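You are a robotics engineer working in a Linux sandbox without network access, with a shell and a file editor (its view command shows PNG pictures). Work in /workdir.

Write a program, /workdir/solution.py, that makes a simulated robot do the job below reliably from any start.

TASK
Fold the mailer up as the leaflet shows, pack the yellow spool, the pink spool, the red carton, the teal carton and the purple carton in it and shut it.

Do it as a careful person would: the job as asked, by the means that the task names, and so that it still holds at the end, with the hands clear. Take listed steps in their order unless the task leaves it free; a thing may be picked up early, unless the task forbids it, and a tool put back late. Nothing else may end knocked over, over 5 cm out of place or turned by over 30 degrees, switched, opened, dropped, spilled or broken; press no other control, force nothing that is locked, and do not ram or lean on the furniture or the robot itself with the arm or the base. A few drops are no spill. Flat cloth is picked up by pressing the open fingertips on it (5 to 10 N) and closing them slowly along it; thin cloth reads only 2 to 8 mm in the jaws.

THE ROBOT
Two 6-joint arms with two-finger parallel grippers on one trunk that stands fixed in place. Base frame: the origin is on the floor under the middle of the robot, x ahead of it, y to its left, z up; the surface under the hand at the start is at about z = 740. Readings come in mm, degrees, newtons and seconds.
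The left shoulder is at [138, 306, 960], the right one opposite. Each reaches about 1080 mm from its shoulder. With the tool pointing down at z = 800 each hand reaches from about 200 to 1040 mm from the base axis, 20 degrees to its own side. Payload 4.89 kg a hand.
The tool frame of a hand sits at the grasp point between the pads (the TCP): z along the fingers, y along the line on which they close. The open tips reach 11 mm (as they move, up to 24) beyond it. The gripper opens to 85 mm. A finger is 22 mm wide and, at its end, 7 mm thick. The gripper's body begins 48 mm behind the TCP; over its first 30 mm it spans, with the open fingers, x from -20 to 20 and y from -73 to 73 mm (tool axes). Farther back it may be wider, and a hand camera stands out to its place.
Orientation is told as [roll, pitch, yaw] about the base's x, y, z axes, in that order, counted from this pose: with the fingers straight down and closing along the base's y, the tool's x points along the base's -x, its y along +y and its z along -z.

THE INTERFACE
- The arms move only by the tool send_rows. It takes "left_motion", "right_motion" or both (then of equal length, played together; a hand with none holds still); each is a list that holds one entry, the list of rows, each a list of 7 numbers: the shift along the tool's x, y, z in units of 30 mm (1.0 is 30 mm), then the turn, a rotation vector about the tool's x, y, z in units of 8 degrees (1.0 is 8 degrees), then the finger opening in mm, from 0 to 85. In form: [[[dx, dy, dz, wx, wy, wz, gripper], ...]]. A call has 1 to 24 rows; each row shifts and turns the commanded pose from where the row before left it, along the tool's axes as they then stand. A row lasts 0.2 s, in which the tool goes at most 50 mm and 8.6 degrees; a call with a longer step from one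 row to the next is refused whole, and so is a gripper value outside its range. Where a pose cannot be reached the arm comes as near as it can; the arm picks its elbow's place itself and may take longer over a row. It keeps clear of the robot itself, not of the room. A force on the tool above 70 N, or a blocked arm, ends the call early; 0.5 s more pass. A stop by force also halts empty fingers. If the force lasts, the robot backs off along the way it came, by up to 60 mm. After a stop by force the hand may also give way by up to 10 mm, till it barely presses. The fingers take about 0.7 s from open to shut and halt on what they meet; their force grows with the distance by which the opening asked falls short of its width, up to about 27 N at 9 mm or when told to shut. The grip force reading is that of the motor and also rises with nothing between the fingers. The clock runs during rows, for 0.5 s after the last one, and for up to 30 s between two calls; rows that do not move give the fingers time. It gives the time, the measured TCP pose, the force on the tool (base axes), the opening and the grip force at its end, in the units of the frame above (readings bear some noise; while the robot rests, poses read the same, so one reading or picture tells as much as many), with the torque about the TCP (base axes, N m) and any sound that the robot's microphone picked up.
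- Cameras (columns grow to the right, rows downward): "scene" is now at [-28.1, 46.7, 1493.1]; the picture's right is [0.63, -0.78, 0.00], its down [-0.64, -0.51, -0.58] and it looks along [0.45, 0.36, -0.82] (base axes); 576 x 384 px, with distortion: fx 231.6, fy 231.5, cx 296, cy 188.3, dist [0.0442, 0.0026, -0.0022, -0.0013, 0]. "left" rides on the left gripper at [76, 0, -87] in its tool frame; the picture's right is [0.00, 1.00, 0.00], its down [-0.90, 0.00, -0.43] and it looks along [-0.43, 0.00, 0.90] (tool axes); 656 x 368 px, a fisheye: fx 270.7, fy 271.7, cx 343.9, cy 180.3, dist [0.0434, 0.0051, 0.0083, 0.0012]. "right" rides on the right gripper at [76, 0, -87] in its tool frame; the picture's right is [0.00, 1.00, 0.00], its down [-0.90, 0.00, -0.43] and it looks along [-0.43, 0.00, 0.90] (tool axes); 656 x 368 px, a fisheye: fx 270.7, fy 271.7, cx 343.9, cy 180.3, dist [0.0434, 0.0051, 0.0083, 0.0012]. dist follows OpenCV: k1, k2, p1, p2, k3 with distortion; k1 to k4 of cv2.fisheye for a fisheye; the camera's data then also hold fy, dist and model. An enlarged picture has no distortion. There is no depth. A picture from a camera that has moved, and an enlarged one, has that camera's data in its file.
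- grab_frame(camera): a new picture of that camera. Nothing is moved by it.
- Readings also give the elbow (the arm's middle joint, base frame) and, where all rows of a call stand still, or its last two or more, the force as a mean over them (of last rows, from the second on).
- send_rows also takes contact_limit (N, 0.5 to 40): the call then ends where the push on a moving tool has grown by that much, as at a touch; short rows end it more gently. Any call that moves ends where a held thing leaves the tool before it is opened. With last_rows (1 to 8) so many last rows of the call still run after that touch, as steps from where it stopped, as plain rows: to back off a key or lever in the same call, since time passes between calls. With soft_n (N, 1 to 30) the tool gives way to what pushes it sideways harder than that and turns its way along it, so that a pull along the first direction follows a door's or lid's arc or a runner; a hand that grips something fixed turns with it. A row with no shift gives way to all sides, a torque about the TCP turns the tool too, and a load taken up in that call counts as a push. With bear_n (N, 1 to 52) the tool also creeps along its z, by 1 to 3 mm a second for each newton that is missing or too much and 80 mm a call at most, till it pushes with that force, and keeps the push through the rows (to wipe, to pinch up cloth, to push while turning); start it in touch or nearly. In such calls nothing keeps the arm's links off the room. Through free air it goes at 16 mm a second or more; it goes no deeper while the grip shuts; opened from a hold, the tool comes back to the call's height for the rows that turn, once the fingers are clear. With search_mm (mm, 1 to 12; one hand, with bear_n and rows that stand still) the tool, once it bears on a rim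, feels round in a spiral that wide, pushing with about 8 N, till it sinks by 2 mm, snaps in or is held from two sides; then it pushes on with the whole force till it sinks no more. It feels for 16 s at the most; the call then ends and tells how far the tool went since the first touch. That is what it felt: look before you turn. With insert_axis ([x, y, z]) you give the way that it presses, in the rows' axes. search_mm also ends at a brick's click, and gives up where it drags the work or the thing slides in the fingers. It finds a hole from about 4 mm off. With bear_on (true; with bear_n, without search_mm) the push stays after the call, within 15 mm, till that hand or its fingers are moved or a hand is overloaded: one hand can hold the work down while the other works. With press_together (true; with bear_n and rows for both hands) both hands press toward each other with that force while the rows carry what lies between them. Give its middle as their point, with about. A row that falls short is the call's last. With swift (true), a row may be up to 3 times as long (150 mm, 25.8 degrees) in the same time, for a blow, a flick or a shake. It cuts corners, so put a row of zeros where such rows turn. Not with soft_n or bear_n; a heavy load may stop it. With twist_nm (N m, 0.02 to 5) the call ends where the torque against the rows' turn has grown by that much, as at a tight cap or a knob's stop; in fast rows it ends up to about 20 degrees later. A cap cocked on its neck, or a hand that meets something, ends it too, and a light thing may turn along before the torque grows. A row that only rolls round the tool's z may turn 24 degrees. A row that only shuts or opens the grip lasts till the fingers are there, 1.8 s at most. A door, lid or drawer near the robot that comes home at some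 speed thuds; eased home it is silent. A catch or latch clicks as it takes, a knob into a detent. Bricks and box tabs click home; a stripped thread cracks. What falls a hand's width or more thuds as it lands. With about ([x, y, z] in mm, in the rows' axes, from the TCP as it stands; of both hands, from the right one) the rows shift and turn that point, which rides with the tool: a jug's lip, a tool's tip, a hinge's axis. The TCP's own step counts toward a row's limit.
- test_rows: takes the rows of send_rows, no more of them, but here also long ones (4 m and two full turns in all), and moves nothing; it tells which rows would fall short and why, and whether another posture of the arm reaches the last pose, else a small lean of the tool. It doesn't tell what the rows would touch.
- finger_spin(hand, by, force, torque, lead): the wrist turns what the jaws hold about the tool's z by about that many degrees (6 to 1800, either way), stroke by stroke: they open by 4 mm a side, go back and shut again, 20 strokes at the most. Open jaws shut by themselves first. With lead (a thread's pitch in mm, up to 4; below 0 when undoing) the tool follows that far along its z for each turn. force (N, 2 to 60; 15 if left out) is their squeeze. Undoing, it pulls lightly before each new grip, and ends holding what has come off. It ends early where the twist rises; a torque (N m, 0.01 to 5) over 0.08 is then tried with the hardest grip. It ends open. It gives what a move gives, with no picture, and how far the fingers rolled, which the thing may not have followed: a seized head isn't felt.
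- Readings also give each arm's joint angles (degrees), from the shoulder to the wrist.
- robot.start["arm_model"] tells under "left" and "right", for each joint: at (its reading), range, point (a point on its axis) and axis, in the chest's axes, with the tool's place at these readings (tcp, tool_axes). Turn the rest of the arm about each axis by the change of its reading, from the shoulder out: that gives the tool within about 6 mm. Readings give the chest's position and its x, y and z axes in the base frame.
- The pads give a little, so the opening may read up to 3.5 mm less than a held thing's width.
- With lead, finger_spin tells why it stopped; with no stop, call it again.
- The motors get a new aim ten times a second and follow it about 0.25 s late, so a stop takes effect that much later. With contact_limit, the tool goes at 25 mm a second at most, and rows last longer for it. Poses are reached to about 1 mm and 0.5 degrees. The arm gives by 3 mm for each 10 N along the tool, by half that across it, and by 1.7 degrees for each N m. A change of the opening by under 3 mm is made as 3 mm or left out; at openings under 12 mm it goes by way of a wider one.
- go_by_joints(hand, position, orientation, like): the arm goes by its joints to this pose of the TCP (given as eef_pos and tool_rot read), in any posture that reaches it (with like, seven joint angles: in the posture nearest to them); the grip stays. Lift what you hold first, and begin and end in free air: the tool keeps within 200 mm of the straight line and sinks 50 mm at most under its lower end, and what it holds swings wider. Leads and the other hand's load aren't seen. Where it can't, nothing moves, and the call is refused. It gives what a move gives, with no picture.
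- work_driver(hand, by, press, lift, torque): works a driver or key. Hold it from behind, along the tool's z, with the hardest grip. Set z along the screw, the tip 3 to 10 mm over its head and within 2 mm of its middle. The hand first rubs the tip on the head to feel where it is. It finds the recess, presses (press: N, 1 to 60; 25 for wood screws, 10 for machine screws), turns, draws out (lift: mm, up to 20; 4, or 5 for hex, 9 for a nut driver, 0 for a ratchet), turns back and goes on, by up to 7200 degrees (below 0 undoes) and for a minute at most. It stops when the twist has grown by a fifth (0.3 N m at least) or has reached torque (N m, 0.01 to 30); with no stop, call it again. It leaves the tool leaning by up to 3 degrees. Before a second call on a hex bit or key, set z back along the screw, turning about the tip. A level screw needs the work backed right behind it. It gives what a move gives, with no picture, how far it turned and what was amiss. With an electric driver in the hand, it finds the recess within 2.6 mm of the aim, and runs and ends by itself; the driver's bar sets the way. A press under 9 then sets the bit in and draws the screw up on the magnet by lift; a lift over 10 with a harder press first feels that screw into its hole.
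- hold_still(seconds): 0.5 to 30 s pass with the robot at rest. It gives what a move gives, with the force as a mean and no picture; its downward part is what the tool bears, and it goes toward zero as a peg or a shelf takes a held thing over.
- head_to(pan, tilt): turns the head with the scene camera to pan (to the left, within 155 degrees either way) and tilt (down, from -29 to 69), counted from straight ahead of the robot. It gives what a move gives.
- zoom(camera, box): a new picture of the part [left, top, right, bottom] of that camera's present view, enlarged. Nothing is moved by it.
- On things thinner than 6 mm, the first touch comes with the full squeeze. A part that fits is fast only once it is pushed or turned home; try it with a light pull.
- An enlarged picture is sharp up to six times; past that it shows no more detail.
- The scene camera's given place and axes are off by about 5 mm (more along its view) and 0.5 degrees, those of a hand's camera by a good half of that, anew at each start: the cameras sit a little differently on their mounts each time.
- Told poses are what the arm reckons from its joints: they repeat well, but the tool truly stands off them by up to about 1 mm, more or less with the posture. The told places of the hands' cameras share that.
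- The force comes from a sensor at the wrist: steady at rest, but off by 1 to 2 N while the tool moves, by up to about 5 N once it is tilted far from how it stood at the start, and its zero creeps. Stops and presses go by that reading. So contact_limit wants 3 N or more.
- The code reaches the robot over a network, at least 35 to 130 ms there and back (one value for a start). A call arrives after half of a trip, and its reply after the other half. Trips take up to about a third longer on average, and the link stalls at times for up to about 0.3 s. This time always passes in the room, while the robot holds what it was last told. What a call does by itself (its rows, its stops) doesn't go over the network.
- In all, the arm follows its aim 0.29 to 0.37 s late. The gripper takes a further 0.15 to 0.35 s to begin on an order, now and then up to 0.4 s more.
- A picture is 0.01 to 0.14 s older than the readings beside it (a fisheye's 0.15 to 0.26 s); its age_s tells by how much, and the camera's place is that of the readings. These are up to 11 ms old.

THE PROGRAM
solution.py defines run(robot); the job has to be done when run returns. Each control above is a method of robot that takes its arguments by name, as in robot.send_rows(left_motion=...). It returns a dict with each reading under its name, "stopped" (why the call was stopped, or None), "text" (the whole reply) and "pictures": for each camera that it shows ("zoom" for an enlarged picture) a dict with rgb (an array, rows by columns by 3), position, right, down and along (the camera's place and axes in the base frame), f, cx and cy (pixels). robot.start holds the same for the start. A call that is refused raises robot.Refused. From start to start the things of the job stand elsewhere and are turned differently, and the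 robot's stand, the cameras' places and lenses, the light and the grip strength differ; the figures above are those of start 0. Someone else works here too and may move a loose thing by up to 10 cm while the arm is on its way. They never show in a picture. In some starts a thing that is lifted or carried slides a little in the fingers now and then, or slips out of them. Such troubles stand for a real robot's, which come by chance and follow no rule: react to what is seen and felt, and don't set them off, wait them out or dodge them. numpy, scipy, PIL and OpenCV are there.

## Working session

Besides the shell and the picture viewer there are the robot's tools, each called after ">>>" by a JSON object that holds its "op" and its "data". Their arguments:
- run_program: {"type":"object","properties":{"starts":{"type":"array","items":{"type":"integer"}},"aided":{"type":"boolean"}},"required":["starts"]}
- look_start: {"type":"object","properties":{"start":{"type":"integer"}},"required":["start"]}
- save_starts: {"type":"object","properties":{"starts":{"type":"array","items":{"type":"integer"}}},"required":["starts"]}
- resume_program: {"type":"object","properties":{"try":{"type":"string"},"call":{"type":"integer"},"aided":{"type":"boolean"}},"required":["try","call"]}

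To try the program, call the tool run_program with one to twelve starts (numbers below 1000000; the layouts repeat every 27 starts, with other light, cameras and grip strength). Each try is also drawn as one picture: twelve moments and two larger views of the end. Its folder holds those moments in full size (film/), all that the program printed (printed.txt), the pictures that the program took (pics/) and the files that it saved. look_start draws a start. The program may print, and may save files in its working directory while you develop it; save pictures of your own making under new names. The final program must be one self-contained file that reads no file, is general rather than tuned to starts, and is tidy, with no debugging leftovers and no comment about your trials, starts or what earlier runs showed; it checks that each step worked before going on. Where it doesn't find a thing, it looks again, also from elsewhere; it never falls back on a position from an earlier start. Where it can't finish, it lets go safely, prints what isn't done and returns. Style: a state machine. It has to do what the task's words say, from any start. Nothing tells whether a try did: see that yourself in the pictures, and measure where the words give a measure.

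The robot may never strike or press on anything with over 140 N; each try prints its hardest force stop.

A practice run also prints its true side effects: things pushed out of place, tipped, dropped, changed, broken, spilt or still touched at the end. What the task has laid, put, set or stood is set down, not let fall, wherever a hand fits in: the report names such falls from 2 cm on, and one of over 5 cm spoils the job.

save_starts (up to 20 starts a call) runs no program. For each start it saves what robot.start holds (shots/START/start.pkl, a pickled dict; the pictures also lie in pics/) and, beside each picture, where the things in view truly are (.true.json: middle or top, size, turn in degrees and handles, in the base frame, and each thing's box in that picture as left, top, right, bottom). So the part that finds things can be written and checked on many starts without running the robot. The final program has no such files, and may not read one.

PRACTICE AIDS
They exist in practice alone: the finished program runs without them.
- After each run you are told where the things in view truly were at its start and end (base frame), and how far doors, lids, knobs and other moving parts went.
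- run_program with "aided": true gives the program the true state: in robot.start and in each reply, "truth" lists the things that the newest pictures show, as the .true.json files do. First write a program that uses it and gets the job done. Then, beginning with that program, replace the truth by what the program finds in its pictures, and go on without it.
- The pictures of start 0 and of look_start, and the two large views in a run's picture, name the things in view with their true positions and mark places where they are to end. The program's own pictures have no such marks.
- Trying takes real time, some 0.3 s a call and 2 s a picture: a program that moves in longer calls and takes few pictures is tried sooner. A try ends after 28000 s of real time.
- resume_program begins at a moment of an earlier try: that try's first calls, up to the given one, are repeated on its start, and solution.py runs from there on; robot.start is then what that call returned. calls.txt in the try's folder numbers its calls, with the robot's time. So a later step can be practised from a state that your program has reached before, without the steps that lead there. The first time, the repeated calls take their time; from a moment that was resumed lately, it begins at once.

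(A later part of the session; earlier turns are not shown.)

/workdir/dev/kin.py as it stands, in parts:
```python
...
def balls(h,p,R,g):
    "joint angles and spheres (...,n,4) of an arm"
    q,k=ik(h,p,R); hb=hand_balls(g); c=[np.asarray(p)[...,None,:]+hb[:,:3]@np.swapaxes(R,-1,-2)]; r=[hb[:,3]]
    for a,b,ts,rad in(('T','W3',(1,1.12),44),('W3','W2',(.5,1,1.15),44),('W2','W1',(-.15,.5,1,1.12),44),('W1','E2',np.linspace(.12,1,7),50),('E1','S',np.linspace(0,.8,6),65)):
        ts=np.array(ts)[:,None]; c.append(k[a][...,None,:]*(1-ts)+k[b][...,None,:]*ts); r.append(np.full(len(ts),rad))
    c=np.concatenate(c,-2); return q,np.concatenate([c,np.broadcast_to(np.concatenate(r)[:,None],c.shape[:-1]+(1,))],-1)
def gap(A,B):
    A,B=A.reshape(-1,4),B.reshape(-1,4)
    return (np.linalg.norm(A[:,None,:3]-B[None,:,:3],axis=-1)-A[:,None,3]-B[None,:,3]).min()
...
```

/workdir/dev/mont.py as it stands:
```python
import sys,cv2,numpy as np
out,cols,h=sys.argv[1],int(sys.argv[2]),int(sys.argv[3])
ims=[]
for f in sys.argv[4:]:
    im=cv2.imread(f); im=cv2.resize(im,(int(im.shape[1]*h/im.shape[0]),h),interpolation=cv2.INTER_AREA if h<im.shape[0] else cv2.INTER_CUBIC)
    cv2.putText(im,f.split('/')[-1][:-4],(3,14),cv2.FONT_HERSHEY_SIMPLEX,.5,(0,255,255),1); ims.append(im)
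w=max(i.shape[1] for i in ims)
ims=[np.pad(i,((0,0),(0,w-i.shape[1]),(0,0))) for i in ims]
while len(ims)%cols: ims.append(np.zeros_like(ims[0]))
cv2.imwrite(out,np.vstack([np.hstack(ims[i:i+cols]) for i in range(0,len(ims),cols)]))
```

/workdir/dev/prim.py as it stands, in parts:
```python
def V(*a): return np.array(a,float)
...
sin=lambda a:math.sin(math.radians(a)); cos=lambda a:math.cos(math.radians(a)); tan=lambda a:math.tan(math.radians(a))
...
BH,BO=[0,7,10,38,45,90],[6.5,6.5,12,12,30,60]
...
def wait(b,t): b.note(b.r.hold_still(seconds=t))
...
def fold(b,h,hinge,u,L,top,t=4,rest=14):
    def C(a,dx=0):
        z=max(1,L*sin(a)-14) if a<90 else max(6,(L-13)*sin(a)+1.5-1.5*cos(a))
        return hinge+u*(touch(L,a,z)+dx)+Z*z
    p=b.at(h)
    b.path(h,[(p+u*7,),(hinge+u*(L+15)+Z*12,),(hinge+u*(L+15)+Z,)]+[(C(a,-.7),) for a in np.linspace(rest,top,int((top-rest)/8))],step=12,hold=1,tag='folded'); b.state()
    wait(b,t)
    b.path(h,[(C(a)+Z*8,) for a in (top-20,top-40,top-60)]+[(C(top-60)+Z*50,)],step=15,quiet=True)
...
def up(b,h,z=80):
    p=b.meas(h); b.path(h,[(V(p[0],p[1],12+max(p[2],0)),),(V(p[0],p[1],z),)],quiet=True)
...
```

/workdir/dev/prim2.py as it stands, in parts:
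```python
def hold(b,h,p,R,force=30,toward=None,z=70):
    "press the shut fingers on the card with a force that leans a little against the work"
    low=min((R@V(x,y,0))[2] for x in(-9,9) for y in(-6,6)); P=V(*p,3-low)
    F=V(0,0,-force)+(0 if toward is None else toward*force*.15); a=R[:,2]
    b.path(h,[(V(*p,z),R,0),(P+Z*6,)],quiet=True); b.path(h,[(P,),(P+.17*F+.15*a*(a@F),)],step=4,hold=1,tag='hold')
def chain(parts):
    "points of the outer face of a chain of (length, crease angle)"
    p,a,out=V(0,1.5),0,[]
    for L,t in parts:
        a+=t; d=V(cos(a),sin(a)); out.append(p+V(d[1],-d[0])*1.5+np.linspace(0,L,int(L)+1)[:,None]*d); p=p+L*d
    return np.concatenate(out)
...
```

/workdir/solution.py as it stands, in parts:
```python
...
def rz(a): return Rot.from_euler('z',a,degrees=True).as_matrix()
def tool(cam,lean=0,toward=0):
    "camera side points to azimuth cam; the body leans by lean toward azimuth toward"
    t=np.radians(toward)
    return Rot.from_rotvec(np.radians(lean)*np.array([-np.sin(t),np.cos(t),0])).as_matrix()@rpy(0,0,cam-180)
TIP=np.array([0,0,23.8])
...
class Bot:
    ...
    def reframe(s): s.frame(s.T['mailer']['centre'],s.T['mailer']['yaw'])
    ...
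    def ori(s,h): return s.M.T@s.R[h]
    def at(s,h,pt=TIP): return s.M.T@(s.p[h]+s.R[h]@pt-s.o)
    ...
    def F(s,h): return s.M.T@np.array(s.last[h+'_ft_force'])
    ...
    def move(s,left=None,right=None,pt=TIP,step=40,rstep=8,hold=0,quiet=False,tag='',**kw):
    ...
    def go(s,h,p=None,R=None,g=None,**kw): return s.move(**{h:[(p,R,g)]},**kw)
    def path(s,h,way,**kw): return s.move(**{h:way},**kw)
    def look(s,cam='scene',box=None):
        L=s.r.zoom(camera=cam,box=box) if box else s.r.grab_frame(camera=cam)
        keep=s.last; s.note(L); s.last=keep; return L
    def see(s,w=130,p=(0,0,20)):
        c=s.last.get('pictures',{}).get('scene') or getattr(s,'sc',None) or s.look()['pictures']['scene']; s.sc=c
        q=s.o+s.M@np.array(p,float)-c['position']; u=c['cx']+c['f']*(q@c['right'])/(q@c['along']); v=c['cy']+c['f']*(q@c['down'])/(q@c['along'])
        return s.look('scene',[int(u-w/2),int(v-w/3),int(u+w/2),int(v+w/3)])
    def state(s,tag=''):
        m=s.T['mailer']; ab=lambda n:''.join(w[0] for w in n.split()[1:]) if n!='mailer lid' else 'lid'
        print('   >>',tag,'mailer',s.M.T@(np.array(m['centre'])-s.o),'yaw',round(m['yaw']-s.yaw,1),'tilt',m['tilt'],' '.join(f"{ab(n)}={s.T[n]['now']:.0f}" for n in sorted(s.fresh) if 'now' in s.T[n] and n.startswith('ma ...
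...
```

>>> {"op": "resume_program", "data": {"try": "030_start14", "call": 130, "aided": true}}

```text
start 14: the program ran to its end; ended at 312 s after 29 calls; force stops 0; side effects: order box front is still touched; order box roll is still touched; picture: runs/031_start14/film.png
truly, at the start (base frame, mm): mailer middle [426.0, 31.0, 741.0], turned -87.0 degrees; yellow spool middle [546.0, 274.0, 748.0], turned 2.0 degrees; mailer inside top [428.0, 31.0, 743.0], turned -87.0 degrees; pink spool middle [309.0, 229.0, 748.0], turned -6.0 degrees; red carton middle [454.0, -235.0, 748.0], turned -16.0 degrees; teal carton middle [366.0, -307.0, 748.0], turned 8.0 degrees; purple carton middle [548.0, -317.0, 748.0], turned 27.0 degrees; leaflet middle [776.0, 353.0, 873.0], turned -92.0 degrees; mailer left lid wing middle [609.0, 155.0, 741.0], turned to 0.0 degrees (shut 90.0, open 0.0); mailer left back ear middle [515.0, 161.0, 741.0], turned to 0.0 degrees (shut 90.0, open 0.0); mailer left side middle [420.0, 156.0, 741.0], turned to 0.0 degrees (shut 90.0, open 0.0); mailer lid middle [612.0, 40.0, 741.0], turned to -0.0 degrees (shut 90.0, open 0.0); mailer back wall middle [522.0, 35.0, 741.0], turned to -0.0 degrees (shut 90.0, open 0.0); mailer lid flap middle [698.0, 44.0, 741.0], turned to 0.0 degrees (shut 90.0, open 0.0); red bead pot middle [515.0, 510.0, 753.0], turned -90.0 degrees; mailer left front ear middle [322.0, 151.0, 741.0], turned to -0.0 degrees (shut 90.0, open 0.0)
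truly, at the end (base frame, mm): mailer middle [433.0, 38.0, 741.0], turned -87.0 degrees; yellow spool middle [546.0, 274.0, 748.0], turned 2.0 degrees; mailer inside top [434.0, 38.0, 743.0], turned -87.0 degrees; pink spool middle [309.0, 229.0, 748.0], turned -6.0 degrees; red carton middle [454.0, -235.0, 748.0], turned -16.0 degrees; teal carton middle [366.0, -307.0, 748.0], turned 8.0 degrees; purple carton middle [548.0, -317.0, 748.0], turned 27.0 degrees; mailer wall top middle [364.0, 35.0, 789.0], turned to 93.6 degrees (shut 90.0, open 0.0); mailer front wall middle [361.0, 34.0, 766.0], turned to 89.4 degrees (shut 90.0, open 0.0); mailer inner wall middle [368.0, 35.0, 766.0], turned to 85.5 degrees (shut 90.0, open 0.0); mailer left side middle [428.0, 139.0, 766.0], turned to 89.7 degrees (shut 90.0, open 0.0); mailer right side middle [438.0, -64.0, 766.0], turned to 89.7 degrees (shut 90.0, open 0.0); mailer left back ear middle [501.0, 116.0, 766.0], turned to 82.7 degrees (shut 90.0, open 0.0); mailer lid flap middle [676.0, 50.0, 802.0], turned to 85.6 degrees (shut 90.0, open 0.0); mailer lid middle [616.0, 47.0, 765.0], turned to 9.2 degrees (shut 90.0, open 0.0); mailer right back ear middle [508.0, -33.0, 766.0], turned to 82.8 degrees (shut 90.0, open 0.0)
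truly, parts that move: mailer left lid wing turns from 90 (shut) to 0 (open) degrees: 0 at the start, 0 to 159.9 on the way, 93.1 at the end; mailer left back ear turns from 90 (shut) to 0 (open) degrees: 0 at the start, 0 to 82.7 on the way, 82.7 at the end; mailer left side turns from 90 (shut) to 0 (open) degrees: 0 at the start, 0 to 90 on the way, 89.7 at the end; mailer lid turns from 90 (shut) to 0 (open) degrees: -0 at the start, -0 to 30.3 on the way, 9.2 at the end; mailer back wall turns from 90 (shut) to 0 (open) degrees: -0 at the start, -0 to -0 on the way, -0 at the end; mailer lid flap turns from 90 (shut) to 0 (open) degrees: 0 at the start, 0 to 161.7 on the way, 85.6 at the end; mailer left front ear turns from 90 (shut) to 0 (open) degrees: -0 at the start, -0 to 90.2 on the way, 89.6 at the end; mailer wall top turns from 90 (shut) to 0 (open) degrees: 93.9 at the start, 93.6 to 93.9 on the way, 93.6 at the end
 rlw=8 rs=90
 270.9s r cmd[142. 200.   0.] got[148.3 201.    1.4] F[17.8 -0.1  2.9] w0.0 
   >>  mailer [1.1 0.9 2. ] yaw 0.0 tilt 0 bw=-0 lbe=82 llw=93 ls=90 lid=0 lf=94 rbe=83 rlw=9 rs=90
 272.0s r cmd[139. 200.   0.] got[146.8 201.4   2.3] F[21.5 -0.   3.7] w0.0 
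   >>  mailer [0.1 2.  2. ] yaw 0.0 tilt 0 bw=-0 lbe=82 llw=93 ls=90 lid=0 lf=94 rbe=83 rlw=10 rs=90
 273.2s r cmd[136. 200.   0.] got[144.2 201.4   2.3] F[23.6  1.   4.7] w0.0 
   >>  mailer [-3.9  2.2  2. ] yaw 0.0 tilt 0 bw=-0 lbe=82 llw=93 ls=90 lid=0 lf=94 rbe=83 rlw=10 rs=90
 274.5s r cmd[130. 200.   0.] got[138.2 201.4   3. ] F[24.   0.9  5. ] w0.0 
   >>  mailer [-8.9  2.5  2. ] yaw 0.0 tilt 0 bw=-0 lbe=82 llw=93 ls=90 lid=0 lf=94 rbe=83 rlw=11 rs=90
folded 279.8s r cmd[ 75.7 200.   10.2] got[ 75.5 200.4  11. ] F[0.2 0.3 0. ] w0.0 
   >>  mailer [-7.9  2.4  2. ] yaw 0.0 tilt 0 bw=-0 lbe=82 llw=93 ls=90 lid=0 lf=94 rbe=83 rlw=10 rs=90
   >>  mailer [-6.9  1.4  2. ] yaw 0.0 tilt 0 bw=-0 lbe=82 llw=93 ls=90 lid=0 lf=94 rbe=83 rlw=10 rs=90
hold 295.8s l cmd[-20. -68.  47.] got[-21.3 -67.7  52.3] F[-1.8  1.4 12.3] w0.0 
 297.4s r cmd[ -0.  251.5  16. ] got[ -0.1 251.4  16.2] F[-0.3  0.2  0.1] w29.9 
grip 299.5s r cmd[ -0.  251.5  16. ] got[  0.1 252.5  17. ] F[ 0.1  2.9 -0.2] w3.2 
   >>  mailer [0. 0. 2.] yaw 0.0 tilt 0 fw=89 iw=85 llw=93 ls=90 lid=0 lf=90 rfe=90 rlw=10 wt=94
lid(5, 10, 15, 20) 301.4s r cmd[  0.  235.1  76.5] got[  0.1 235.9  77.3] F[-1.4  2.6 -0.1] w2.9 
   >>  mailer [0. 0. 2.] yaw 0.0 tilt 0 fw=90 iw=85 lfe=90 llw=93 ls=90 lid=11 lf=88 rlw=10 wt=94
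lid(25, 30, 35, 40) 303.1s r cmd[  0.  199.1 127.5] got[  0.6 199.2 128.3] F[-2.   1.3  0.5] w2.9 
   >>  mailer [-0.1 -1.   2. ] yaw 0.0 tilt 1 fw=90 iw=85 lfe=90 llw=93 ls=90 lid=20 lf=85 rlw=10 wt=94
lid(45, 50) 304.4s r cmd[ -0.  175.1 147.6] got[  0.3 174.8 147.9] F[-1.5 -0.  -0.2] w2.9 
   >>  mailer [0. 0. 3.] yaw 0.0 tilt 2 fw=90 iw=86 lfe=90 llw=93 ls=90 lid=30 lf=83 rlw=10 wt=94
   >>  mailer [0. 0. 3.] yaw 0.0 tilt 2 fw=90 iw=86 lfe=90 llw=93 ls=90 lid=30 lf=83 rlw=10 wt=94
 310.1s r cmd[ -0.  175.1 147.6] got[  0.6 174.6 148.1] F[-1.2 -1.7  0. ] w40.0 
   >>  mailer [0. 0. 1.] yaw 0.0 tilt 0 fw=89 iw=86 lfe=90 llw=93 ls=90 lid=9 lf=86 rs=90 wt=94
 311.6s r cmd[  0.  140.7 176.5] got[ -0.4 140.1 177. ] F[-1.8 -2.1 -0.2] w40.0 
   >>  mailer [0. 0. 1.] yaw 0.0 tilt 0 fw=89 iw=86 lbe=83 lfe=90 ls=90 lid=9 lf=86 rs=90 wt=94
   >>  mailer [0. 0. 1.] yaw 0.0 tilt 0 fw=89 iw=86 lbe=83 lfe=90 ls=90 lid=9 lf=86 rs=90 wt=94
```

```bash
cd /workdir
dev/pr; tail -32 runs/031_start14/calls.txt; ls runs/031_start14/pics
```

```text
09:21:03
128 258.2 s send_rows
129 259.5 s send_rows
130 259.6 s zoom
131 259.8 s grab_frame
132 263.5 s send_rows
133 264.8 s send_rows
134 266.7 s send_rows
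135 268.4 s send_rows
136 269.8 s send_rows
137 270.9 s send_rows
138 272.0 s send_rows
139 273.2 s send_rows
140 274.5 s send_rows
141 279.8 s send_rows
142 284.4 s hold_still
143 286.6 s send_rows
144 287.9 s send_rows
145 288.0 s grab_frame
146 288.1 s zoom
147 292.5 s send_rows
148 295.8 s send_rows
149 297.4 s send_rows
150 299.5 s send_rows
151 299.6 s grab_frame
152 301.4 s send_rows
153 303.1 s send_rows
154 304.4 s send_rows
155 308.0 s hold_still
156 308.1 s zoom
157 310.1 s send_rows
158 311.6 s send_rows
159 311.7 s zoom
168_zoom.json
168_zoom.png
169_scene.json
169_scene.png
184_scene.json
184_scene.png
185_zoom.json
185_zoom.png
190_right.json
190_right.png
196_zoom.json
196_zoom.png
199_zoom.json
199_zoom.png
```

View /workdir/runs/031_start14/film.png

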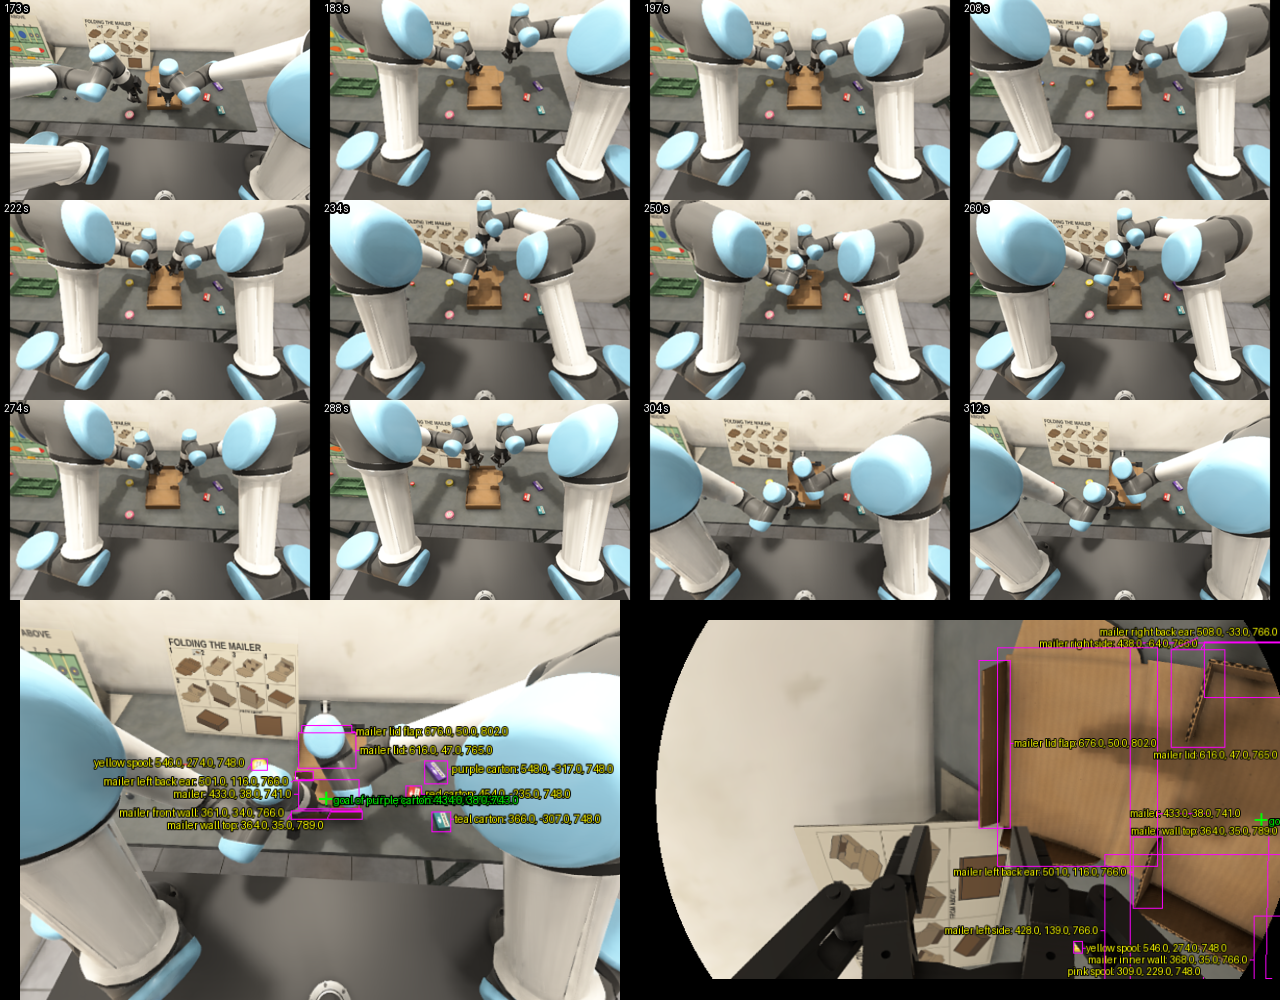

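```bash
cd /workdir; cat > dev/lid.py <<'E'
def lidtip(bw,l,lean,s):
    "tip (y,z) of shut fingers leaning back that touch the lid's outer face"
    c=chain([(48,bw),(134,l)])[49:]; n,t=V(cos(lean),-sin(lean)),V(sin(lean),cos(lean))
    th=bw+l
    t0=c[int(s)]@t if th>90-lean else c[-1]@t-(134-s)
    c=c[int(s):] if th>90-lean else c[c@t>=t0]
    q=n*(c@n+np.interp(c@t-t0,BH,BO)).max()+t*t0
    return V(0,71.5+q[0],q[1])
E
cat > dev/e14.py <<'E'
def run(robot):
    b=Bot(robot,(433,38),-87); b.look(); b.reframe(); b.g['left']=b.g['right']=0; b.state()
    b.move(left=[((-40,200,80),tool(-90,15,180))],right=[((160,200,80),tool(-90))],quiet=True)
    hg,u=V(96.8,200,0),V(1,0,0); L=41.2
    hold(b,'left',(-40,200),tool(-90,15,180),35,u)
    P=lambda r,a:hg+u*(6.5+r*cos(a))+Z*(r*sin(a)-5)
    b.path('right',[(P(L+8,10)+Z*30,),(P(L+6,10),),(P(L-4,10),)],hold=1,step=10)
    b.path('right',[(P(L-4,a),) for a in(15,20,25,30,35,40,45)],hold=1); b.state()
    fold(b,'right',hg,u,L,165); up(b,'left'); b.see(150,(0,120,20)); b.state(); b.reframe()
    Rh=tool(180,30,-90)
    b.move(left=[((-40,100,120),),((-35,-64.5,100),Rh,0)],right=[((60,220,120),),((30,252,100),tool(0),30)],quiet=True)
    b.path('left',[((-35,-64.5,62),),((-35,-64,48),)],step=5,hold=1,tag='hold')
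    b.go('right',(30,251.5,16),hold=1); b.go('right',None,None,0,hold=3,tag='grip'); b.state()
    def A(a):
        r=a*1.12+2; return (V(30,71.5,1.5)+V(0,cos(a),sin(a))*(180.5-a*.04)+V(0,-sin(r),cos(r))*14.5,tool(0,r,-90))
    b.path('right',[A(a) for a in range(5,56,5)],hold=1,tag='lid'); b.state()
    wait(b,2); b.go('right',None,None,30,hold=2); b.state()
    b.path('right',[(b.at('right')-b.ori('right')[:,2]*45,),((30,270,170),tool(0,20,90),0)],hold=1); b.see(200,(0,120,50)); b.state()
    X=V(35,0,0)
    b.go('right',(35,270,20),hold=1)
    for seg in([(8,12,108),(20,15,108),(30,15,108)],[(40,15,108),(50,15,108),(60,15,108)],[(70,15,108),(80,15,108),(90,15,108)]):
        b.path('right',[(X+lidtip(bw,l,20,s),) for bw,l,s in seg],step=15,hold=1,tag=str(seg[-1])); b.state()
    b.see(200,(0,50,50)); b.look('left')
    for seg in([(90,25,105),(90,35,100),(90,45,95)],[(90,55,90),(90,62,88)],[(90,70,85)],[(90,75,85)],[(90,79,85)]):
        b.path('right',[(X+lidtip(bw,l,20,s),) for bw,l,s in seg],step=8,hold=1,tag=str(seg[-1])); b.state(); print(b.F('left'))
    b.see(150,(0,0,50)); b.look('left'); b.look('right')
E
dev/mk dev/prim.py dev/prim2.py dev/lid.py dev/e14.py
cat > /tmp/t.py <<'E'
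exec(open('/workdir/solution.py').read()); exec(open('/workdir/dev/kin.py').read())
o=V(433,38,740); M=rz(-87)
def B(h,p,R,g=0):
    R=M@R; return balls(h,o+M@V(*p)-R@TIP,R,g)
qb,sb=B('left',(-35,-64,52),tool(180,30,-90)); print(qb)
for bw,l,s in[(8,12,108),(30,15,108),(60,15,108),(90,15,108),(90,45,95),(90,62,88),(90,79,85)]:
    p=V(35,0,0)+lidtip(bw,l,20,s); q,sa=B('right',p,tool(0,20,90)); print(bw,l,p,q,gap(sa,sb).round())
a=55;r=a*1.12+2
q,sa=B('right',V(30,71.5,1.5)+V(0,cos(a),sin(a))*178+V(0,-sin(r),cos(r))*60,tool(0,r,-90),30); print(q,gap(sa,sb))
E
python /tmp/t.py
```

```text
09:22:44
[ 44.3  21.2 139.8 182.4 111.6 -46.8]
8 12 [ 35.  247.8  24.1] [ 22.5  59.   50.8  90.9  83.4 -71.6] 156.0
30 15 [ 35.  211.3  90.7] [ 23.4  50.3  57.3  88.8  83.2 -70.7] 175.0
60 15 [ 35.  135.3 143.2] [ 25.5  38.4  70.6  90.5  82.5 -68.7] 184.0
90 15 [ 35.   51.1 152. ] [ 28.3  28.9  85.   95.7  81.6 -66. ] 109.0
90 45 [ 35.   11.5 115.5] [ 29.9  27.4  93.5 102.9  81.1 -64.6] 72.0
90 62 [35.   0.6 89.9] [ 30.3  28.3  96.5 106.9  81.  -64.1] 60.0
90 79 [35.  -5.5 65. ] [ 30.6  29.8  98.6 110.5  80.9 -63.9] 50.0
[ 43.   36.4 118.1 211.6 125.1 -69.6] -1.267994533688082
```

```bash
cd /workdir; sed -i 's/(30,252,100)/(50,252,100)/; s/(30,251.5,16)/(50,251.5,16)/; s/V(30,71.5,1.5)/V(50,71.5,1.5)/; s/\[:,2\]\*45/[:,2]*32/; s/range(5,56,5)/range(4,53,4)/' dev/e14.py; dev/mk dev/prim.py dev/prim2.py dev/lid.py dev/e14.py
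```

```text
09:22:55
```

>>> {"op": "resume_program", "data": {"try": "031_start14", "call": 146, "aided": true}}

```text
start 14: the program ran to its end; ended at 353 s after 35 calls; force stops 0; side effects: order box roll is still touched; order box lid is still touched; picture: runs/032_start14/film.png
truly, at the start (base frame, mm): mailer middle [426.0, 31.0, 741.0], turned -87.0 degrees; yellow spool middle [546.0, 274.0, 748.0], turned 2.0 degrees; mailer inside top [428.0, 31.0, 743.0], turned -87.0 degrees; pink spool middle [309.0, 229.0, 748.0], turned -6.0 degrees; red carton middle [454.0, -235.0, 748.0], turned -16.0 degrees; teal carton middle [366.0, -307.0, 748.0], turned 8.0 degrees; purple carton middle [548.0, -317.0, 748.0], turned 27.0 degrees; leaflet middle [776.0, 353.0, 873.0], turned -92.0 degrees; mailer left lid wing middle [609.0, 155.0, 741.0], turned to 0.0 degrees (shut 90.0, open 0.0); mailer left back ear middle [515.0, 161.0, 741.0], turned to 0.0 degrees (shut 90.0, open 0.0); mailer left side middle [420.0, 156.0, 741.0], turned to 0.0 degrees (shut 90.0, open 0.0); mailer lid middle [612.0, 40.0, 741.0], turned to -0.0 degrees (shut 90.0, open 0.0); mailer back wall middle [522.0, 35.0, 741.0], turned to -0.0 degrees (shut 90.0, open 0.0); mailer lid flap middle [698.0, 44.0, 741.0], turned to 0.0 degrees (shut 90.0, open 0.0); red bead pot middle [515.0, 510.0, 753.0], turned -90.0 degrees; mailer left front ear middle [322.0, 151.0, 741.0], turned to -0.0 degrees (shut 90.0, open 0.0)
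truly, at the end (base frame, mm): mailer middle [433.0, 36.0, 741.0], turned -88.0 degrees; yellow spool middle [546.0, 274.0, 748.0], turned 2.0 degrees; pink spool middle [309.0, 229.0, 748.0], turned -6.0 degrees; red carton middle [454.0, -235.0, 748.0], turned -16.0 degrees; teal carton middle [366.0, -307.0, 748.0], turned 8.0 degrees; purple carton middle [548.0, -317.0, 748.0], turned 27.0 degrees; mailer wall top middle [364.0, 34.0, 789.0], turned to 93.7 degrees (shut 90.0, open 0.0); mailer front wall middle [361.0, 34.0, 766.0], turned to 89.4 degrees (shut 90.0, open 0.0); mailer lid flap middle [405.0, 35.0, 792.0], turned to 91.3 degrees (shut 90.0, open 0.0); mailer inner wall middle [368.0, 34.0, 765.0], turned to 85.4 degrees (shut 90.0, open 0.0); mailer lid middle [474.0, 37.0, 793.0], turned to 119.8 degrees (shut 90.0, open 0.0); mailer right lid wing middle [469.0, -53.0, 778.0], turned to 112.3 degrees (shut 90.0, open 0.0); mailer right side middle [435.0, -66.0, 766.0], turned to 89.6 degrees (shut 90.0, open 0.0); mailer right back ear middle [477.0, -61.0, 765.0], turned to 172.0 degrees (shut 90.0, open 0.0); mailer right front ear middle [366.0, -38.0, 766.0], turned to 89.6 degrees (shut 90.0, open 0.0); mailer left side middle [430.0, 137.0, 766.0], turned to 89.6 degrees (shut 90.0, open 0.0)
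truly, parts that move: mailer left lid wing turns from 90 (shut) to 0 (open) degrees: 0 at the start, 0 to 93.1 on the way, 93.1 at the end; mailer left back ear turns from 90 (shut) to 0 (open) degrees: 0 at the start, 0 to 82.7 on the way, 82.7 at the end; mailer left side turns from 90 (shut) to 0 (open) degrees: 0 at the start, 0 to 90 on the way, 89.6 at the end; mailer lid turns from 90 (shut) to 0 (open) degrees: -0 at the start, -0 to 119.8 on the way, 119.8 at the end; mailer back wall turns from 90 (shut) to 0 (open) degrees: -0 at the start, -0 to 5.8 on the way, 5.8 at the end; mailer lid flap turns from 90 (shut) to 0 (open) degrees: 0 at the start, 0 to 94.1 on the way, 91.3 at the end; mailer left front ear turns from 90 (shut) to 0 (open) degrees: -0 at the start, -0 to -0 on the way, -0 at the end; mailer right back ear turns from 90 (shut) to 0 (open) degrees: 82.6 at the start, 82.6 to 172 on the way, 172 at the end
  251.5  16. ] got[ 49.7 251.1  15.9] F[-0.1  0.2 -0.1] w29.9 
grip 323.1s r cmd[ 50.  251.5  16. ] got[ 50.  251.8  16.1] F[ 0.3  2.8 -0.1] w3.2 
   >>  mailer [-0.1 -1.   1. ] yaw 0.0 tilt 0 fw=90 iw=85 llw=93 ls=90 lid=0 lf=90 rfe=90 rlw=92 wt=94
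lid 326.6s r cmd[ 50.  168.8 149.3] got[ 50.4 169.  149.9] F[-0.7 -1.5 -0.6] w2.9 
   >>  mailer [-0.1 -1.   4. ] yaw 0.0 tilt 2 fw=90 iw=85 ls=90 lid=33 lf=91 rbe=83 rfe=90 rlw=92 wt=94
 331.1s r cmd[ 50.  168.8 149.3] got[ 50.4 168.9 149.7] F[-1.2 -2.8 -0.6] w29.9 
   >>  mailer [-0.1 -1.   1. ] yaw 0.0 tilt 0 fw=89 iw=85 ls=90 lid=10 lf=91 rbe=83 rfe=90 rlw=92 wt=94
 334.5s r cmd[ 30. 270. 170.] got[ 30.2 269.8 169.9] F[ 1.1  0.4 -0.7] w0.0 
   >>  mailer [-0.1 -1.   1. ] yaw 0.0 tilt 0 bw=6 fw=89 iw=85 lbe=83 ls=90 lf=91 rfe=90 rs=90 wt=94
 336.3s r cmd[ 35. 270.  20.] got[ 35.3 270.3  20.1] F[ 1.2  0.4 -1. ] w0.0 
(30, 15, 108) 338.9s r cmd[ 35.  211.3  90.7] got[ 35.2 211.7  90.5] F[ 1.2  1.7 -0.8] w0.0 
   >>  mailer [ 0.9 -1.1  3. ] yaw 0.0 tilt 1 fw=90 iw=85 llw=93 ls=90 lid=26 lf=91 rfe=90 rlw=92 wt=94
(60, 15, 108) 341.6s r cmd[ 35.  135.3 143.2] got[ 34.9 135.1 143.1] F[ 1.8  2.3 -1.3] w0.0 
   >>  mailer [ 1.  -0.1  7. ] yaw 0.0 tilt 5 fw=90 iw=85 llw=93 ls=90 lid=53 lf=91 rfe=90 rlw=92 wt=94
(90, 15, 108) 343.7s r cmd[ 35.   51.1 152. ] got[ 35.4  52.5 153.6] F[1.4 5.1 2.3] w0.0 
   >>  mailer [ 1.1  1.9 13. ] yaw -1.0 tilt 9 fw=90 iw=85 ls=90 lid=82 lf=91 rbe=96 rfe=90 rlw=92 wt=94
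(90, 45, 95) 346.7s r cmd[ 35.   11.5 115.5] got[ 35.1  11.  116.3] F[0.9 1.6 0.3] w0.0 
   >>  mailer [1.2 2.9 8. ] yaw -1.0 tilt 5 fw=89 iw=85 ls=90 lid=96 lf=91 rbe=153 rfe=90 rlw=113 wt=94
[-1.8  1.8  9.1]
(90, 62, 88) 348.6s r cmd[35.   0.6 89.9] got[35.1  0.9 90.7] F[1.  1.1 0.7] w0.0 
   >>  mailer [1.2 2.9 7. ] yaw -1.0 tilt 4 fw=89 iw=85 ls=90 lid=111 lf=91 rbe=167 rlw=107 rs=90 wt=94
[-1.8  2.9  8.8]
(90, 70, 85) 349.9s r cmd[35.  -1.8 77.8] got[35.  -2.1 79.1] F[1.4 2.  1.8] w0.0 
   >>  mailer [1.1 1.9 6. ] yaw -1.0 tilt 4 fw=89 iw=85 ls=90 lid=117 lf=91 rbe=172 rlw=104 rs=90 wt=94
[-1.4  3.1  9.2]
(90, 75, 85) 351.2s r cmd[35.  -4.1 70.7] got[35.  -4.1 71.8] F[1.3 2.9 2.1] w0.0 
   >>  mailer [ 1.9 -1.1  3. ] yaw -1.0 tilt 1 fw=89 iw=85 lid=118 lf=91 rbe=172 rfe=90 rlw=107 rs=90 wt=94
[-1.9  2.4  8.8]
(90, 79, 85) 352.5s r cmd[35.  -5.5 65. ] got[34.9 -5.7 67.4] F[2.  2.2 4.9] w0.0 
   >>  mailer [ 1.9 -1.1  1. ] yaw -1.0 tilt 0 fw=89 iw=85 lid=120 lf=91 rbe=172 rfe=90 rlw=112 rs=90 wt=94
[-1.7  2.5  9.2]
```

```bash
cd /workdir; dev/pr; ls runs/032_start14/pics/*.png; cat runs/032_start14/calls.txt | tail -36 | tr '\n' ';'; python dev/mont.py dev/m.png 2 400 $(ls runs/032_start14/pics/*.png | tail -6)
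```

```text
   >>  mailer [0. 0. 2.] yaw 0.0 tilt 0 bw=-0 lbe=82 llw=93 ls=90 lid=0 lf=94 rbe=83 rlw=10 rs=90
hold 293.5s l cmd[-37.7 200.   -6.5] got[-39.7 200.1   2.9] F[-6.8 -5.5 23.4] w0.0 
 296.4s r cmd[139.9 200.    1.5] got[142.3 199.4   2.9] F[ 7.5 -0.4  1.6] w0.0 
 298.8s r cmd[129.6 200.   21.3] got[133.1 199.4  23.2] F[9.1 0.2 2.1] w0.0 
   >>  mailer [0.1 1.  2. ] yaw 0.0 tilt 0 bw=-0 lbe=82 llw=93 ls=90 lid=0 lf=94 rbe=83 rlw=41 rs=90
folded 304.1s r cmd[ 75.7 200.   10.2] got[ 76.  199.2  12.9] F[ 1.2 -0.3  3.5] w0.0 
  
09:25:35
runs/032_start14/pics/187_zoom.png
runs/032_start14/pics/188_scene.png
runs/032_start14/pics/199_scene.png
runs/032_start14/pics/200_zoom.png
runs/032_start14/pics/210_zoom.png
runs/032_start14/pics/215_zoom.png
runs/032_start14/pics/216_left.png
runs/032_start14/pics/223_zoom.png
runs/032_start14/pics/224_left.png
runs/032_start14/pics/225_right.png
146 288.1 s zoom;147 288.3 s grab_frame;148 290.3 s send_rows;149 291.6 s send_rows;150 293.5 s send_rows;151 296.4 s send_rows;152 298.8 s send_rows;153 304.1 s send_rows;154 308.7 s hold_still;155 310.8 s send_rows;156 312.1 s send_rows;157 312.3 s grab_frame;158 312.4 s zoom;159 316.3 s send_rows;160 319.4 s send_rows;161 321.0 s send_rows;162 323.1 s send_rows;163 326.6 s send_rows;164 329.2 s hold_still;165 331.1 s send_rows;166 334.5 s send_rows;167 334.6 s zoom;168 336.3 s send_rows;169 338.9 s send_rows;170 341.6 s send_rows;171 343.7 s send_rows;172 343.8 s zoom;173 343.9 s grab_frame;174 346.7 s send_rows;175 348.6 s send_rows;176 349.9 s send_rows;177 351.2 s send_rows;178 352.5 s send_rows;179 352.6 s zoom;180 352.7 s grab_frame;181 352.8 s grab_frame;
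```

View /workdir/dev/m.png

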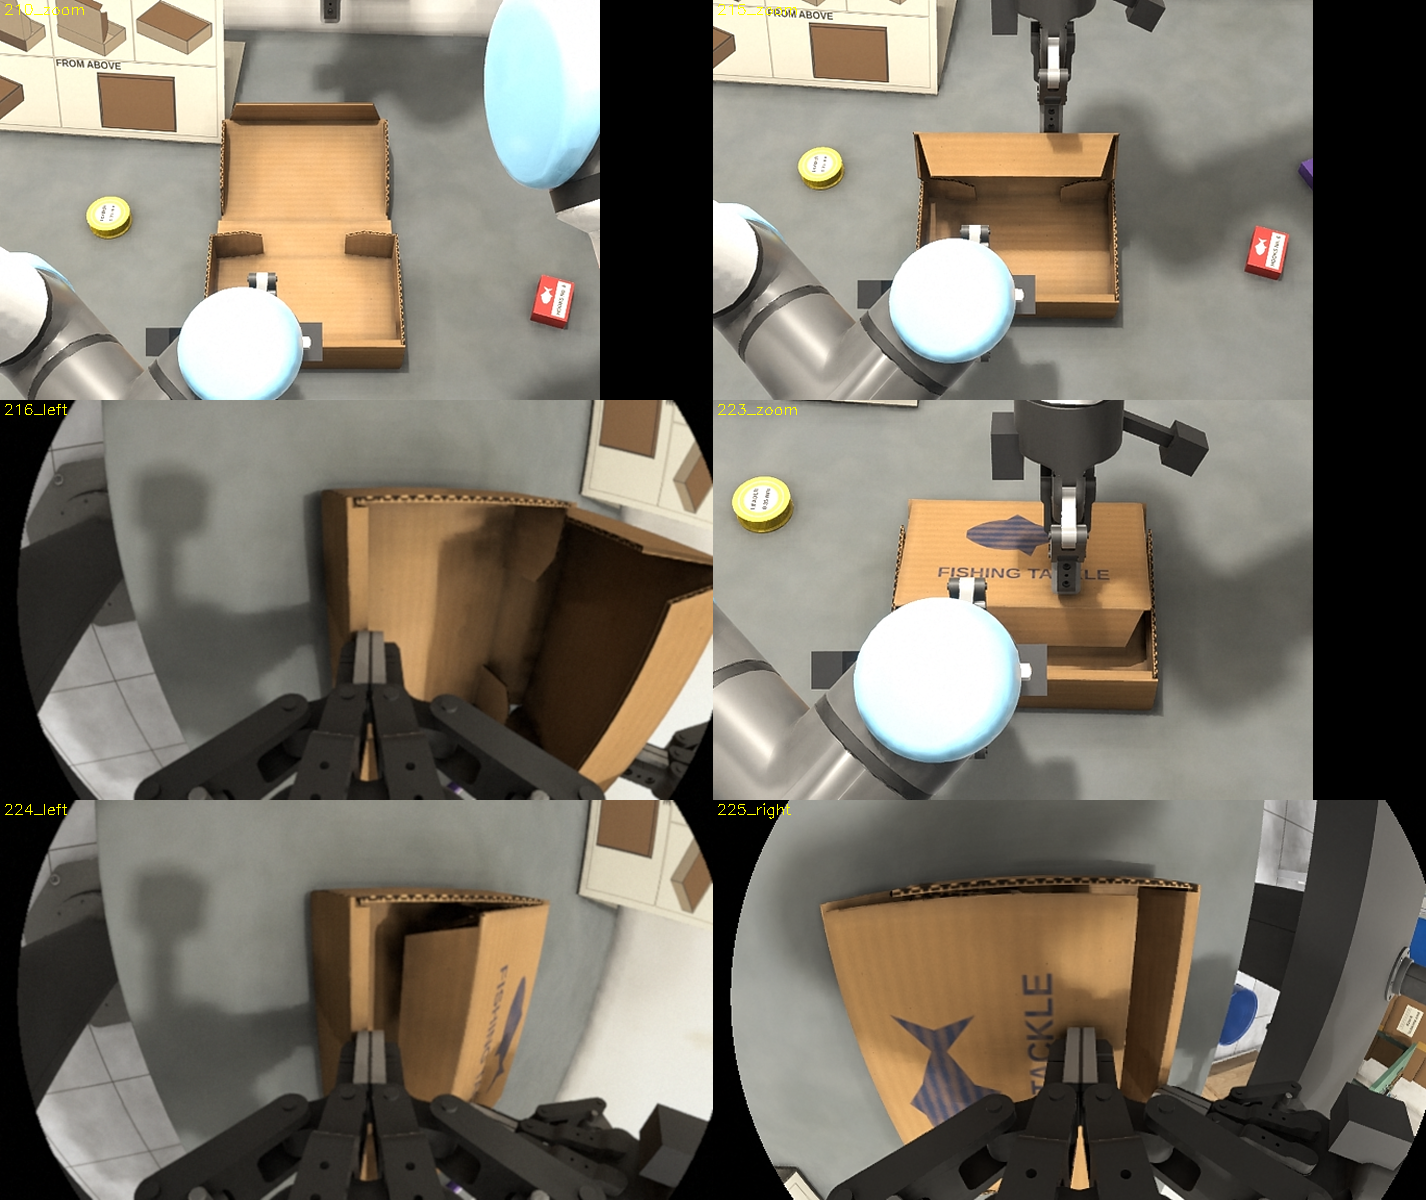

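```bash
cd /workdir
cat > dev/e15.py <<'E'
def run(robot):
    b=Bot(robot,(433,37),-87); b.look(); b.reframe(); b.g['left']=b.g['right']=0; b.state()
    Rh=tool(180,30,-110)
    b.move(left=[((-40,100,120),),((-40,0,100),Rh,0)],right=[((60,220,120),),((50,252,100),tool(0),30)],quiet=True)
    hold(b,'left',(-40,0),Rh,25)
    b.go('right',(50,252.5,20),hold=1); b.go('right',None,None,0,hold=3,tag='grip'); b.state()
    def A(a):
        r=a*1.05+1; return (V(50,71.5,1.5)+V(0,cos(a),sin(a))*183+V(0,-sin(r),cos(r))*18.5,tool(0,r,-90))
    for aa in((5,10,15,20),(25,30,35),(40,45)):
        b.path('right',[A(a) for a in aa],hold=1,tag='lid'); b.state()
    wait(b,2); b.go('right',None,None,30,hold=2); b.state()
    b.path('right',[(b.at('right')-b.ori('right')[:,2]*28,),((35,270,170),tool(0,20,90),0)],hold=1); b.see(200,(0,120,50)); b.state()
    X=V(35,0,0)
    b.go('right',(35,270,25),hold=1)
    for seg in([(18,3,100),(25,8,103),(35,8,106)],[(45,8,108),(55,8,110),(65,8,112)],[(75,8,114),(83,8,116),(92,8,118)],[(92,18,118)]):
        b.path('right',[(X+lidtip(bw,l,20,s),) for bw,l,s in seg],step=15,hold=1,tag=str(seg[-1])); b.state()
    b.see(200,(0,50,50)); wait(b,3)
    b.path('right',[(X+lidtip(bw,8,20,112),) for bw in(80,65,50,40)],hold=2); b.see(200,(0,50,50)); b.state()
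    up(b,'left'); Rh=tool(180,30,-90)
    b.path('left',[((-35,-64.5,80),Rh),((-35,-64.5,62),)],quiet=True); b.go('left',(-35,-63,45),step=5,hold=1,tag='hold')
    for seg in([(55,8,108),(70,8,110),(90,10,112)],[(90,25,112),(90,35,108),(90,45,104)],[(90,55,98),(90,62,92)],[(90,70,88)],[(90,75,88)],[(90,79,88)]):
        b.path('right',[(X+lidtip(bw,l,20,s),) for bw,l,s in seg],step=10,hold=1,tag=str(seg[-1])); b.state(); print(b.F('left'))
    b.see(150,(0,0,50)); b.look('left'); b.look('right')
E
dev/mk dev/prim.py dev/prim2.py dev/lid.py dev/e15.py
cat > /tmp/t.py <<'E'
exec(open('/workdir/solution.py').read()); exec(open('/workdir/dev/kin.py').read())
o=V(433,38,740); M=rz(-87)
def B(h,p,R,g=0):
    R=M@R; return balls(h,o+M@V(*p)-R@TIP,R,g)
qb,sb=B('left',(-40,0,3),tool(180,30,-110)); print(qb)
for bw,l,s in[(92,18,118)]:
    p=V(35,0,0)+lidtip(bw,l,20,s); q,sa=B('right',p,tool(0,20,90)); print(bw,l,p,q,gap(sa,sb).round())
a=45;r=a*1.05+1
q,sa=B('right',V(50,71.5,1.5)+V(0,cos(a),sin(a))*183+V(0,-sin(r),cos(r))*47,tool(0,r,-90),30); print(q,gap(sa,sb))
E
python /tmp/t.py
```

```text
09:26:50
[ 31.   33.6 140.1 203.   97.  -57.8]
92 18 [ 35.   37.  158.6] [ 28.8  27.2  86.7  95.7  81.4 -65.5] 86.0
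[ 35.2  30.  114.1 187.6 113.4 -67.2] 75.69834198897624
```

>>> {"op": "resume_program", "data": {"try": "032_start14", "call": 158, "aided": true}}

```text
start 14: the program ran to its end; ended at 369 s after 35 calls; force stops 0; side effects: order box roll is still touched; order box inner is still touched; picture: runs/033_start14/film.png
truly, at the start (base frame, mm): mailer middle [426.0, 31.0, 741.0], turned -87.0 degrees; yellow spool middle [546.0, 274.0, 748.0], turned 2.0 degrees; mailer inside top [428.0, 31.0, 743.0], turned -87.0 degrees; pink spool middle [309.0, 229.0, 748.0], turned -6.0 degrees; red carton middle [454.0, -235.0, 748.0], turned -16.0 degrees; teal carton middle [366.0, -307.0, 748.0], turned 8.0 degrees; purple carton middle [548.0, -317.0, 748.0], turned 27.0 degrees; leaflet middle [776.0, 353.0, 873.0], turned -92.0 degrees; mailer left lid wing middle [609.0, 155.0, 741.0], turned to 0.0 degrees (shut 90.0, open 0.0); mailer left back ear middle [515.0, 161.0, 741.0], turned to 0.0 degrees (shut 90.0, open 0.0); mailer left side middle [420.0, 156.0, 741.0], turned to 0.0 degrees (shut 90.0, open 0.0); mailer lid middle [612.0, 40.0, 741.0], turned to -0.0 degrees (shut 90.0, open 0.0); mailer back wall middle [522.0, 35.0, 741.0], turned to -0.0 degrees (shut 90.0, open 0.0); mailer lid flap middle [698.0, 44.0, 741.0], turned to 0.0 degrees (shut 90.0, open 0.0); red bead pot middle [515.0, 510.0, 753.0], turned -90.0 degrees; mailer left front ear middle [322.0, 151.0, 741.0], turned to -0.0 degrees (shut 90.0, open 0.0)
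truly, at the end (base frame, mm): mailer middle [429.0, 38.0, 741.0], turned -88.0 degrees; yellow spool middle [546.0, 274.0, 748.0], turned 2.0 degrees; mailer inside top [431.0, 38.0, 743.0], turned -88.0 degrees; pink spool middle [309.0, 229.0, 748.0], turned -6.0 degrees; red carton middle [454.0, -235.0, 748.0], turned -16.0 degrees; teal carton middle [366.0, -307.0, 748.0], turned 8.0 degrees; purple carton middle [548.0, -317.0, 748.0], turned 27.0 degrees; mailer wall top middle [361.0, 35.0, 789.0], turned to 94.5 degrees (shut 90.0, open 0.0); mailer front wall middle [358.0, 35.0, 766.0], turned to 89.9 degrees (shut 90.0, open 0.0); mailer inner wall middle [365.0, 35.0, 765.0], turned to 84.6 degrees (shut 90.0, open 0.0); mailer right side middle [434.0, -64.0, 766.0], turned to 89.8 degrees (shut 90.0, open 0.0); mailer right back ear middle [504.0, -34.0, 766.0], turned to 82.8 degrees (shut 90.0, open 0.0); mailer right front ear middle [364.0, -37.0, 766.0], turned to 89.6 degrees (shut 90.0, open 0.0); mailer left side middle [425.0, 139.0, 766.0], turned to 89.8 degrees (shut 90.0, open 0.0); mailer back wall middle [525.0, 41.0, 744.0], turned to 4.9 degrees (shut 90.0, open 0.0); mailer left back ear middle [498.0, 115.0, 766.0], turned to 82.7 degrees (shut 90.0, open 0.0)
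truly, parts that move: mailer left lid wing turns from 90 (shut) to 0 (open) degrees: 0 at the start, 0 to 93.1 on the way, 93.1 at the end; mailer left back ear turns from 90 (shut) to 0 (open) degrees: 0 at the start, 0 to 83.3 on the way, 82.7 at the end; mailer left side turns from 90 (shut) to 0 (open) degrees: 0 at the start, 0 to 89.9 on the way, 89.8 at the end; mailer lid turns from 90 (shut) to 0 (open) degrees: -0 at the start, -0 to 57.5 on the way, 19.8 at the end; mailer back wall turns from 90 (shut) to 0 (open) degrees: -0 at the start, -0 to 24.7 on the way, 4.9 at the end; mailer lid flap turns from 90 (shut) to 0 (open) degrees: 0 at the start, 0 to 105.5 on the way, 94.1 at the end; mailer left front ear turns from 90 (shut) to 0 (open) degrees: -0 at the start, -0 to -0 on the way, -0 at the end; mailer right lid wing turns from 90 (shut) to 0 (open) degrees: 9.5 at the start, 8.2 to 158.7 on the way, 92.1 at the end
 iw=84 lbe=83 ls=90 lf=90 rbe=83 rlw=92 rs=90 wt=95
 337.1s r cmd[ 35. 270.  25.] got[ 34.4 270.9  25. ] F[ 0.6  0.5 -0.7] w0.0 
(35, 8, 106) 339.6s r cmd[ 35.  211.5  88.9] got[ 36.1 214.7  91.4] F[5.1 6.9 4. ] w0.0 
   >>  mailer [ 0.8 -4.   1. ] yaw -1.0 tilt 0 bw=3 fw=90 iw=84 lbe=83 ls=90 lid=42 lf=106 rbe=83 rlw=92 wt=95
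(65, 8, 112) 342.4s r cmd[ 35.  136.7 147.8] got[ 34.4 136.8 147.5] F[ 1.1  2.  -1.7] w0.0 
   >>  mailer [ 0.8 -4.   2. ] yaw -1.0 tilt 0 bw=23 fw=90 iw=84 lbe=83 llw=93 ls=90 lid=58 lf=95 rlw=92 wt=95
(92, 8, 118) 344.7s r cmd[ 35.   56.9 163.7] got[ 34.3  57.4 163.2] F[ 1.   0.7 -0.9] w0.0 
   >>  mailer [ 0.8 -4.   2. ] yaw -1.0 tilt 0 bw=5 fw=90 iw=84 lbe=83 ls=90 lid=20 rbe=83 rlw=92 rs=90 wt=95
(92, 18, 118) 346.0s r cmd[ 35.   37.  158.6] got[ 34.5  37.5 158.1] F[ 1.4  0.9 -0.7] w0.0 
   >>  mailer [ 0.8 -4.   2. ] yaw -1.0 tilt 0 bw=5 fw=90 iw=84 lbe=83 llw=93 ls=90 rbe=83 rlw=92 rs=90 wt=95
 352.3s r cmd[ 35.  202.8 106.2] got[ 34.3 203.3 106.1] F[ 1.1  0.4 -0.6] w0.0 
   >>  mailer [ 0.8 -4.   2. ] yaw -1.0 tilt 0 bw=5 fw=90 iw=84 lbe=83 ls=90 lid=20 lf=94 rbe=83 rlw=92 wt=95
hold 356.8s l cmd[-35. -63.  45.] got[-35.3 -63.4  50.6] F[-3.2 -0.1 12.8] w0.0 
(90, 10, 112) 361.1s r cmd[ 35.   59.6 157.8] got[ 34.4  60.2 157.9] F[ 1.   0.5 -0.5] w0.0 
   >>  mailer [-0.3 -5.   1. ] yaw -1.0 tilt 0 bw=5 fw=90 iw=84 lbe=83 ls=90 lid=20 rbe=83 rlw=92 rs=90 wt=95
[-3.7 -1.7 14.2]
(90, 45, 104) 363.4s r cmd[ 35.    5.1 121.9] got[ 34.4   5.9 122. ] F[ 0.9  0.8 -0.4] w0.0 
   >>  mailer [-0.3 -5.   1. ] yaw -1.0 tilt 0 bw=5 fw=90 iw=85 lbe=83 ls=90 lid=20 rbe=83 rlw=92 rs=90 wt=94
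[-3.2 -1.5 13.8]
(90, 62, 92) 365.1s r cmd[35.  -2.9 91.8] got[34.  -2.2 91.9] F[ 1.2  0.5 -0.4] w0.0 
   >>  mailer [-0.3 -5.   1. ] yaw -1.0 tilt 0 bw=5 fw=90 iw=85 lbe=83 ls=90 lid=20 rbe=83 rlw=92 rs=90 wt=94
[-3.5 -1.  13.8]
(90, 70, 88) 366.4s r cmd[35.  -4.6 78.8] got[34.  -3.5 78.8] F[ 0.7  0.5 -0.6] w0.0 
   >>  mailer [-0.3 -5.   1. ] yaw -1.0 tilt 0 bw=5 fw=90 iw=85 lbe=83 ls=90 lid=20 rbe=83 rlw=92 rs=90 wt=94
[-3.9 -1.4 13.8]
(90, 75, 88) 367.6s r cmd[35.  -7.  71.5] got[34.  -6.5 71.2] F[ 0.9  0.5 -0.7] w0.0 
   >>  mailer [-0.3 -5.   1. ] yaw -1.0 tilt 0 bw=5 fw=90 iw=85 lbe=83 ls=90 lid=20 rbe=83 rlw=92 rs=90 wt=94
[-3.7 -1.4 13.9]
(90, 79, 88) 368.7s r cmd[35.  -8.5 65.5] got[34.1 -7.7 65.2] F[ 1.1  0.4 -0.5] w0.0 
   >>  mailer [-0.3 -5.   1. ] yaw -1.0 tilt 0 bw=5 fw=90 iw=85 lbe=83 ls=90 lid=20 rbe=83 rlw=92 rs=90 wt=94
[-3.7 -1.3 13.8]
```

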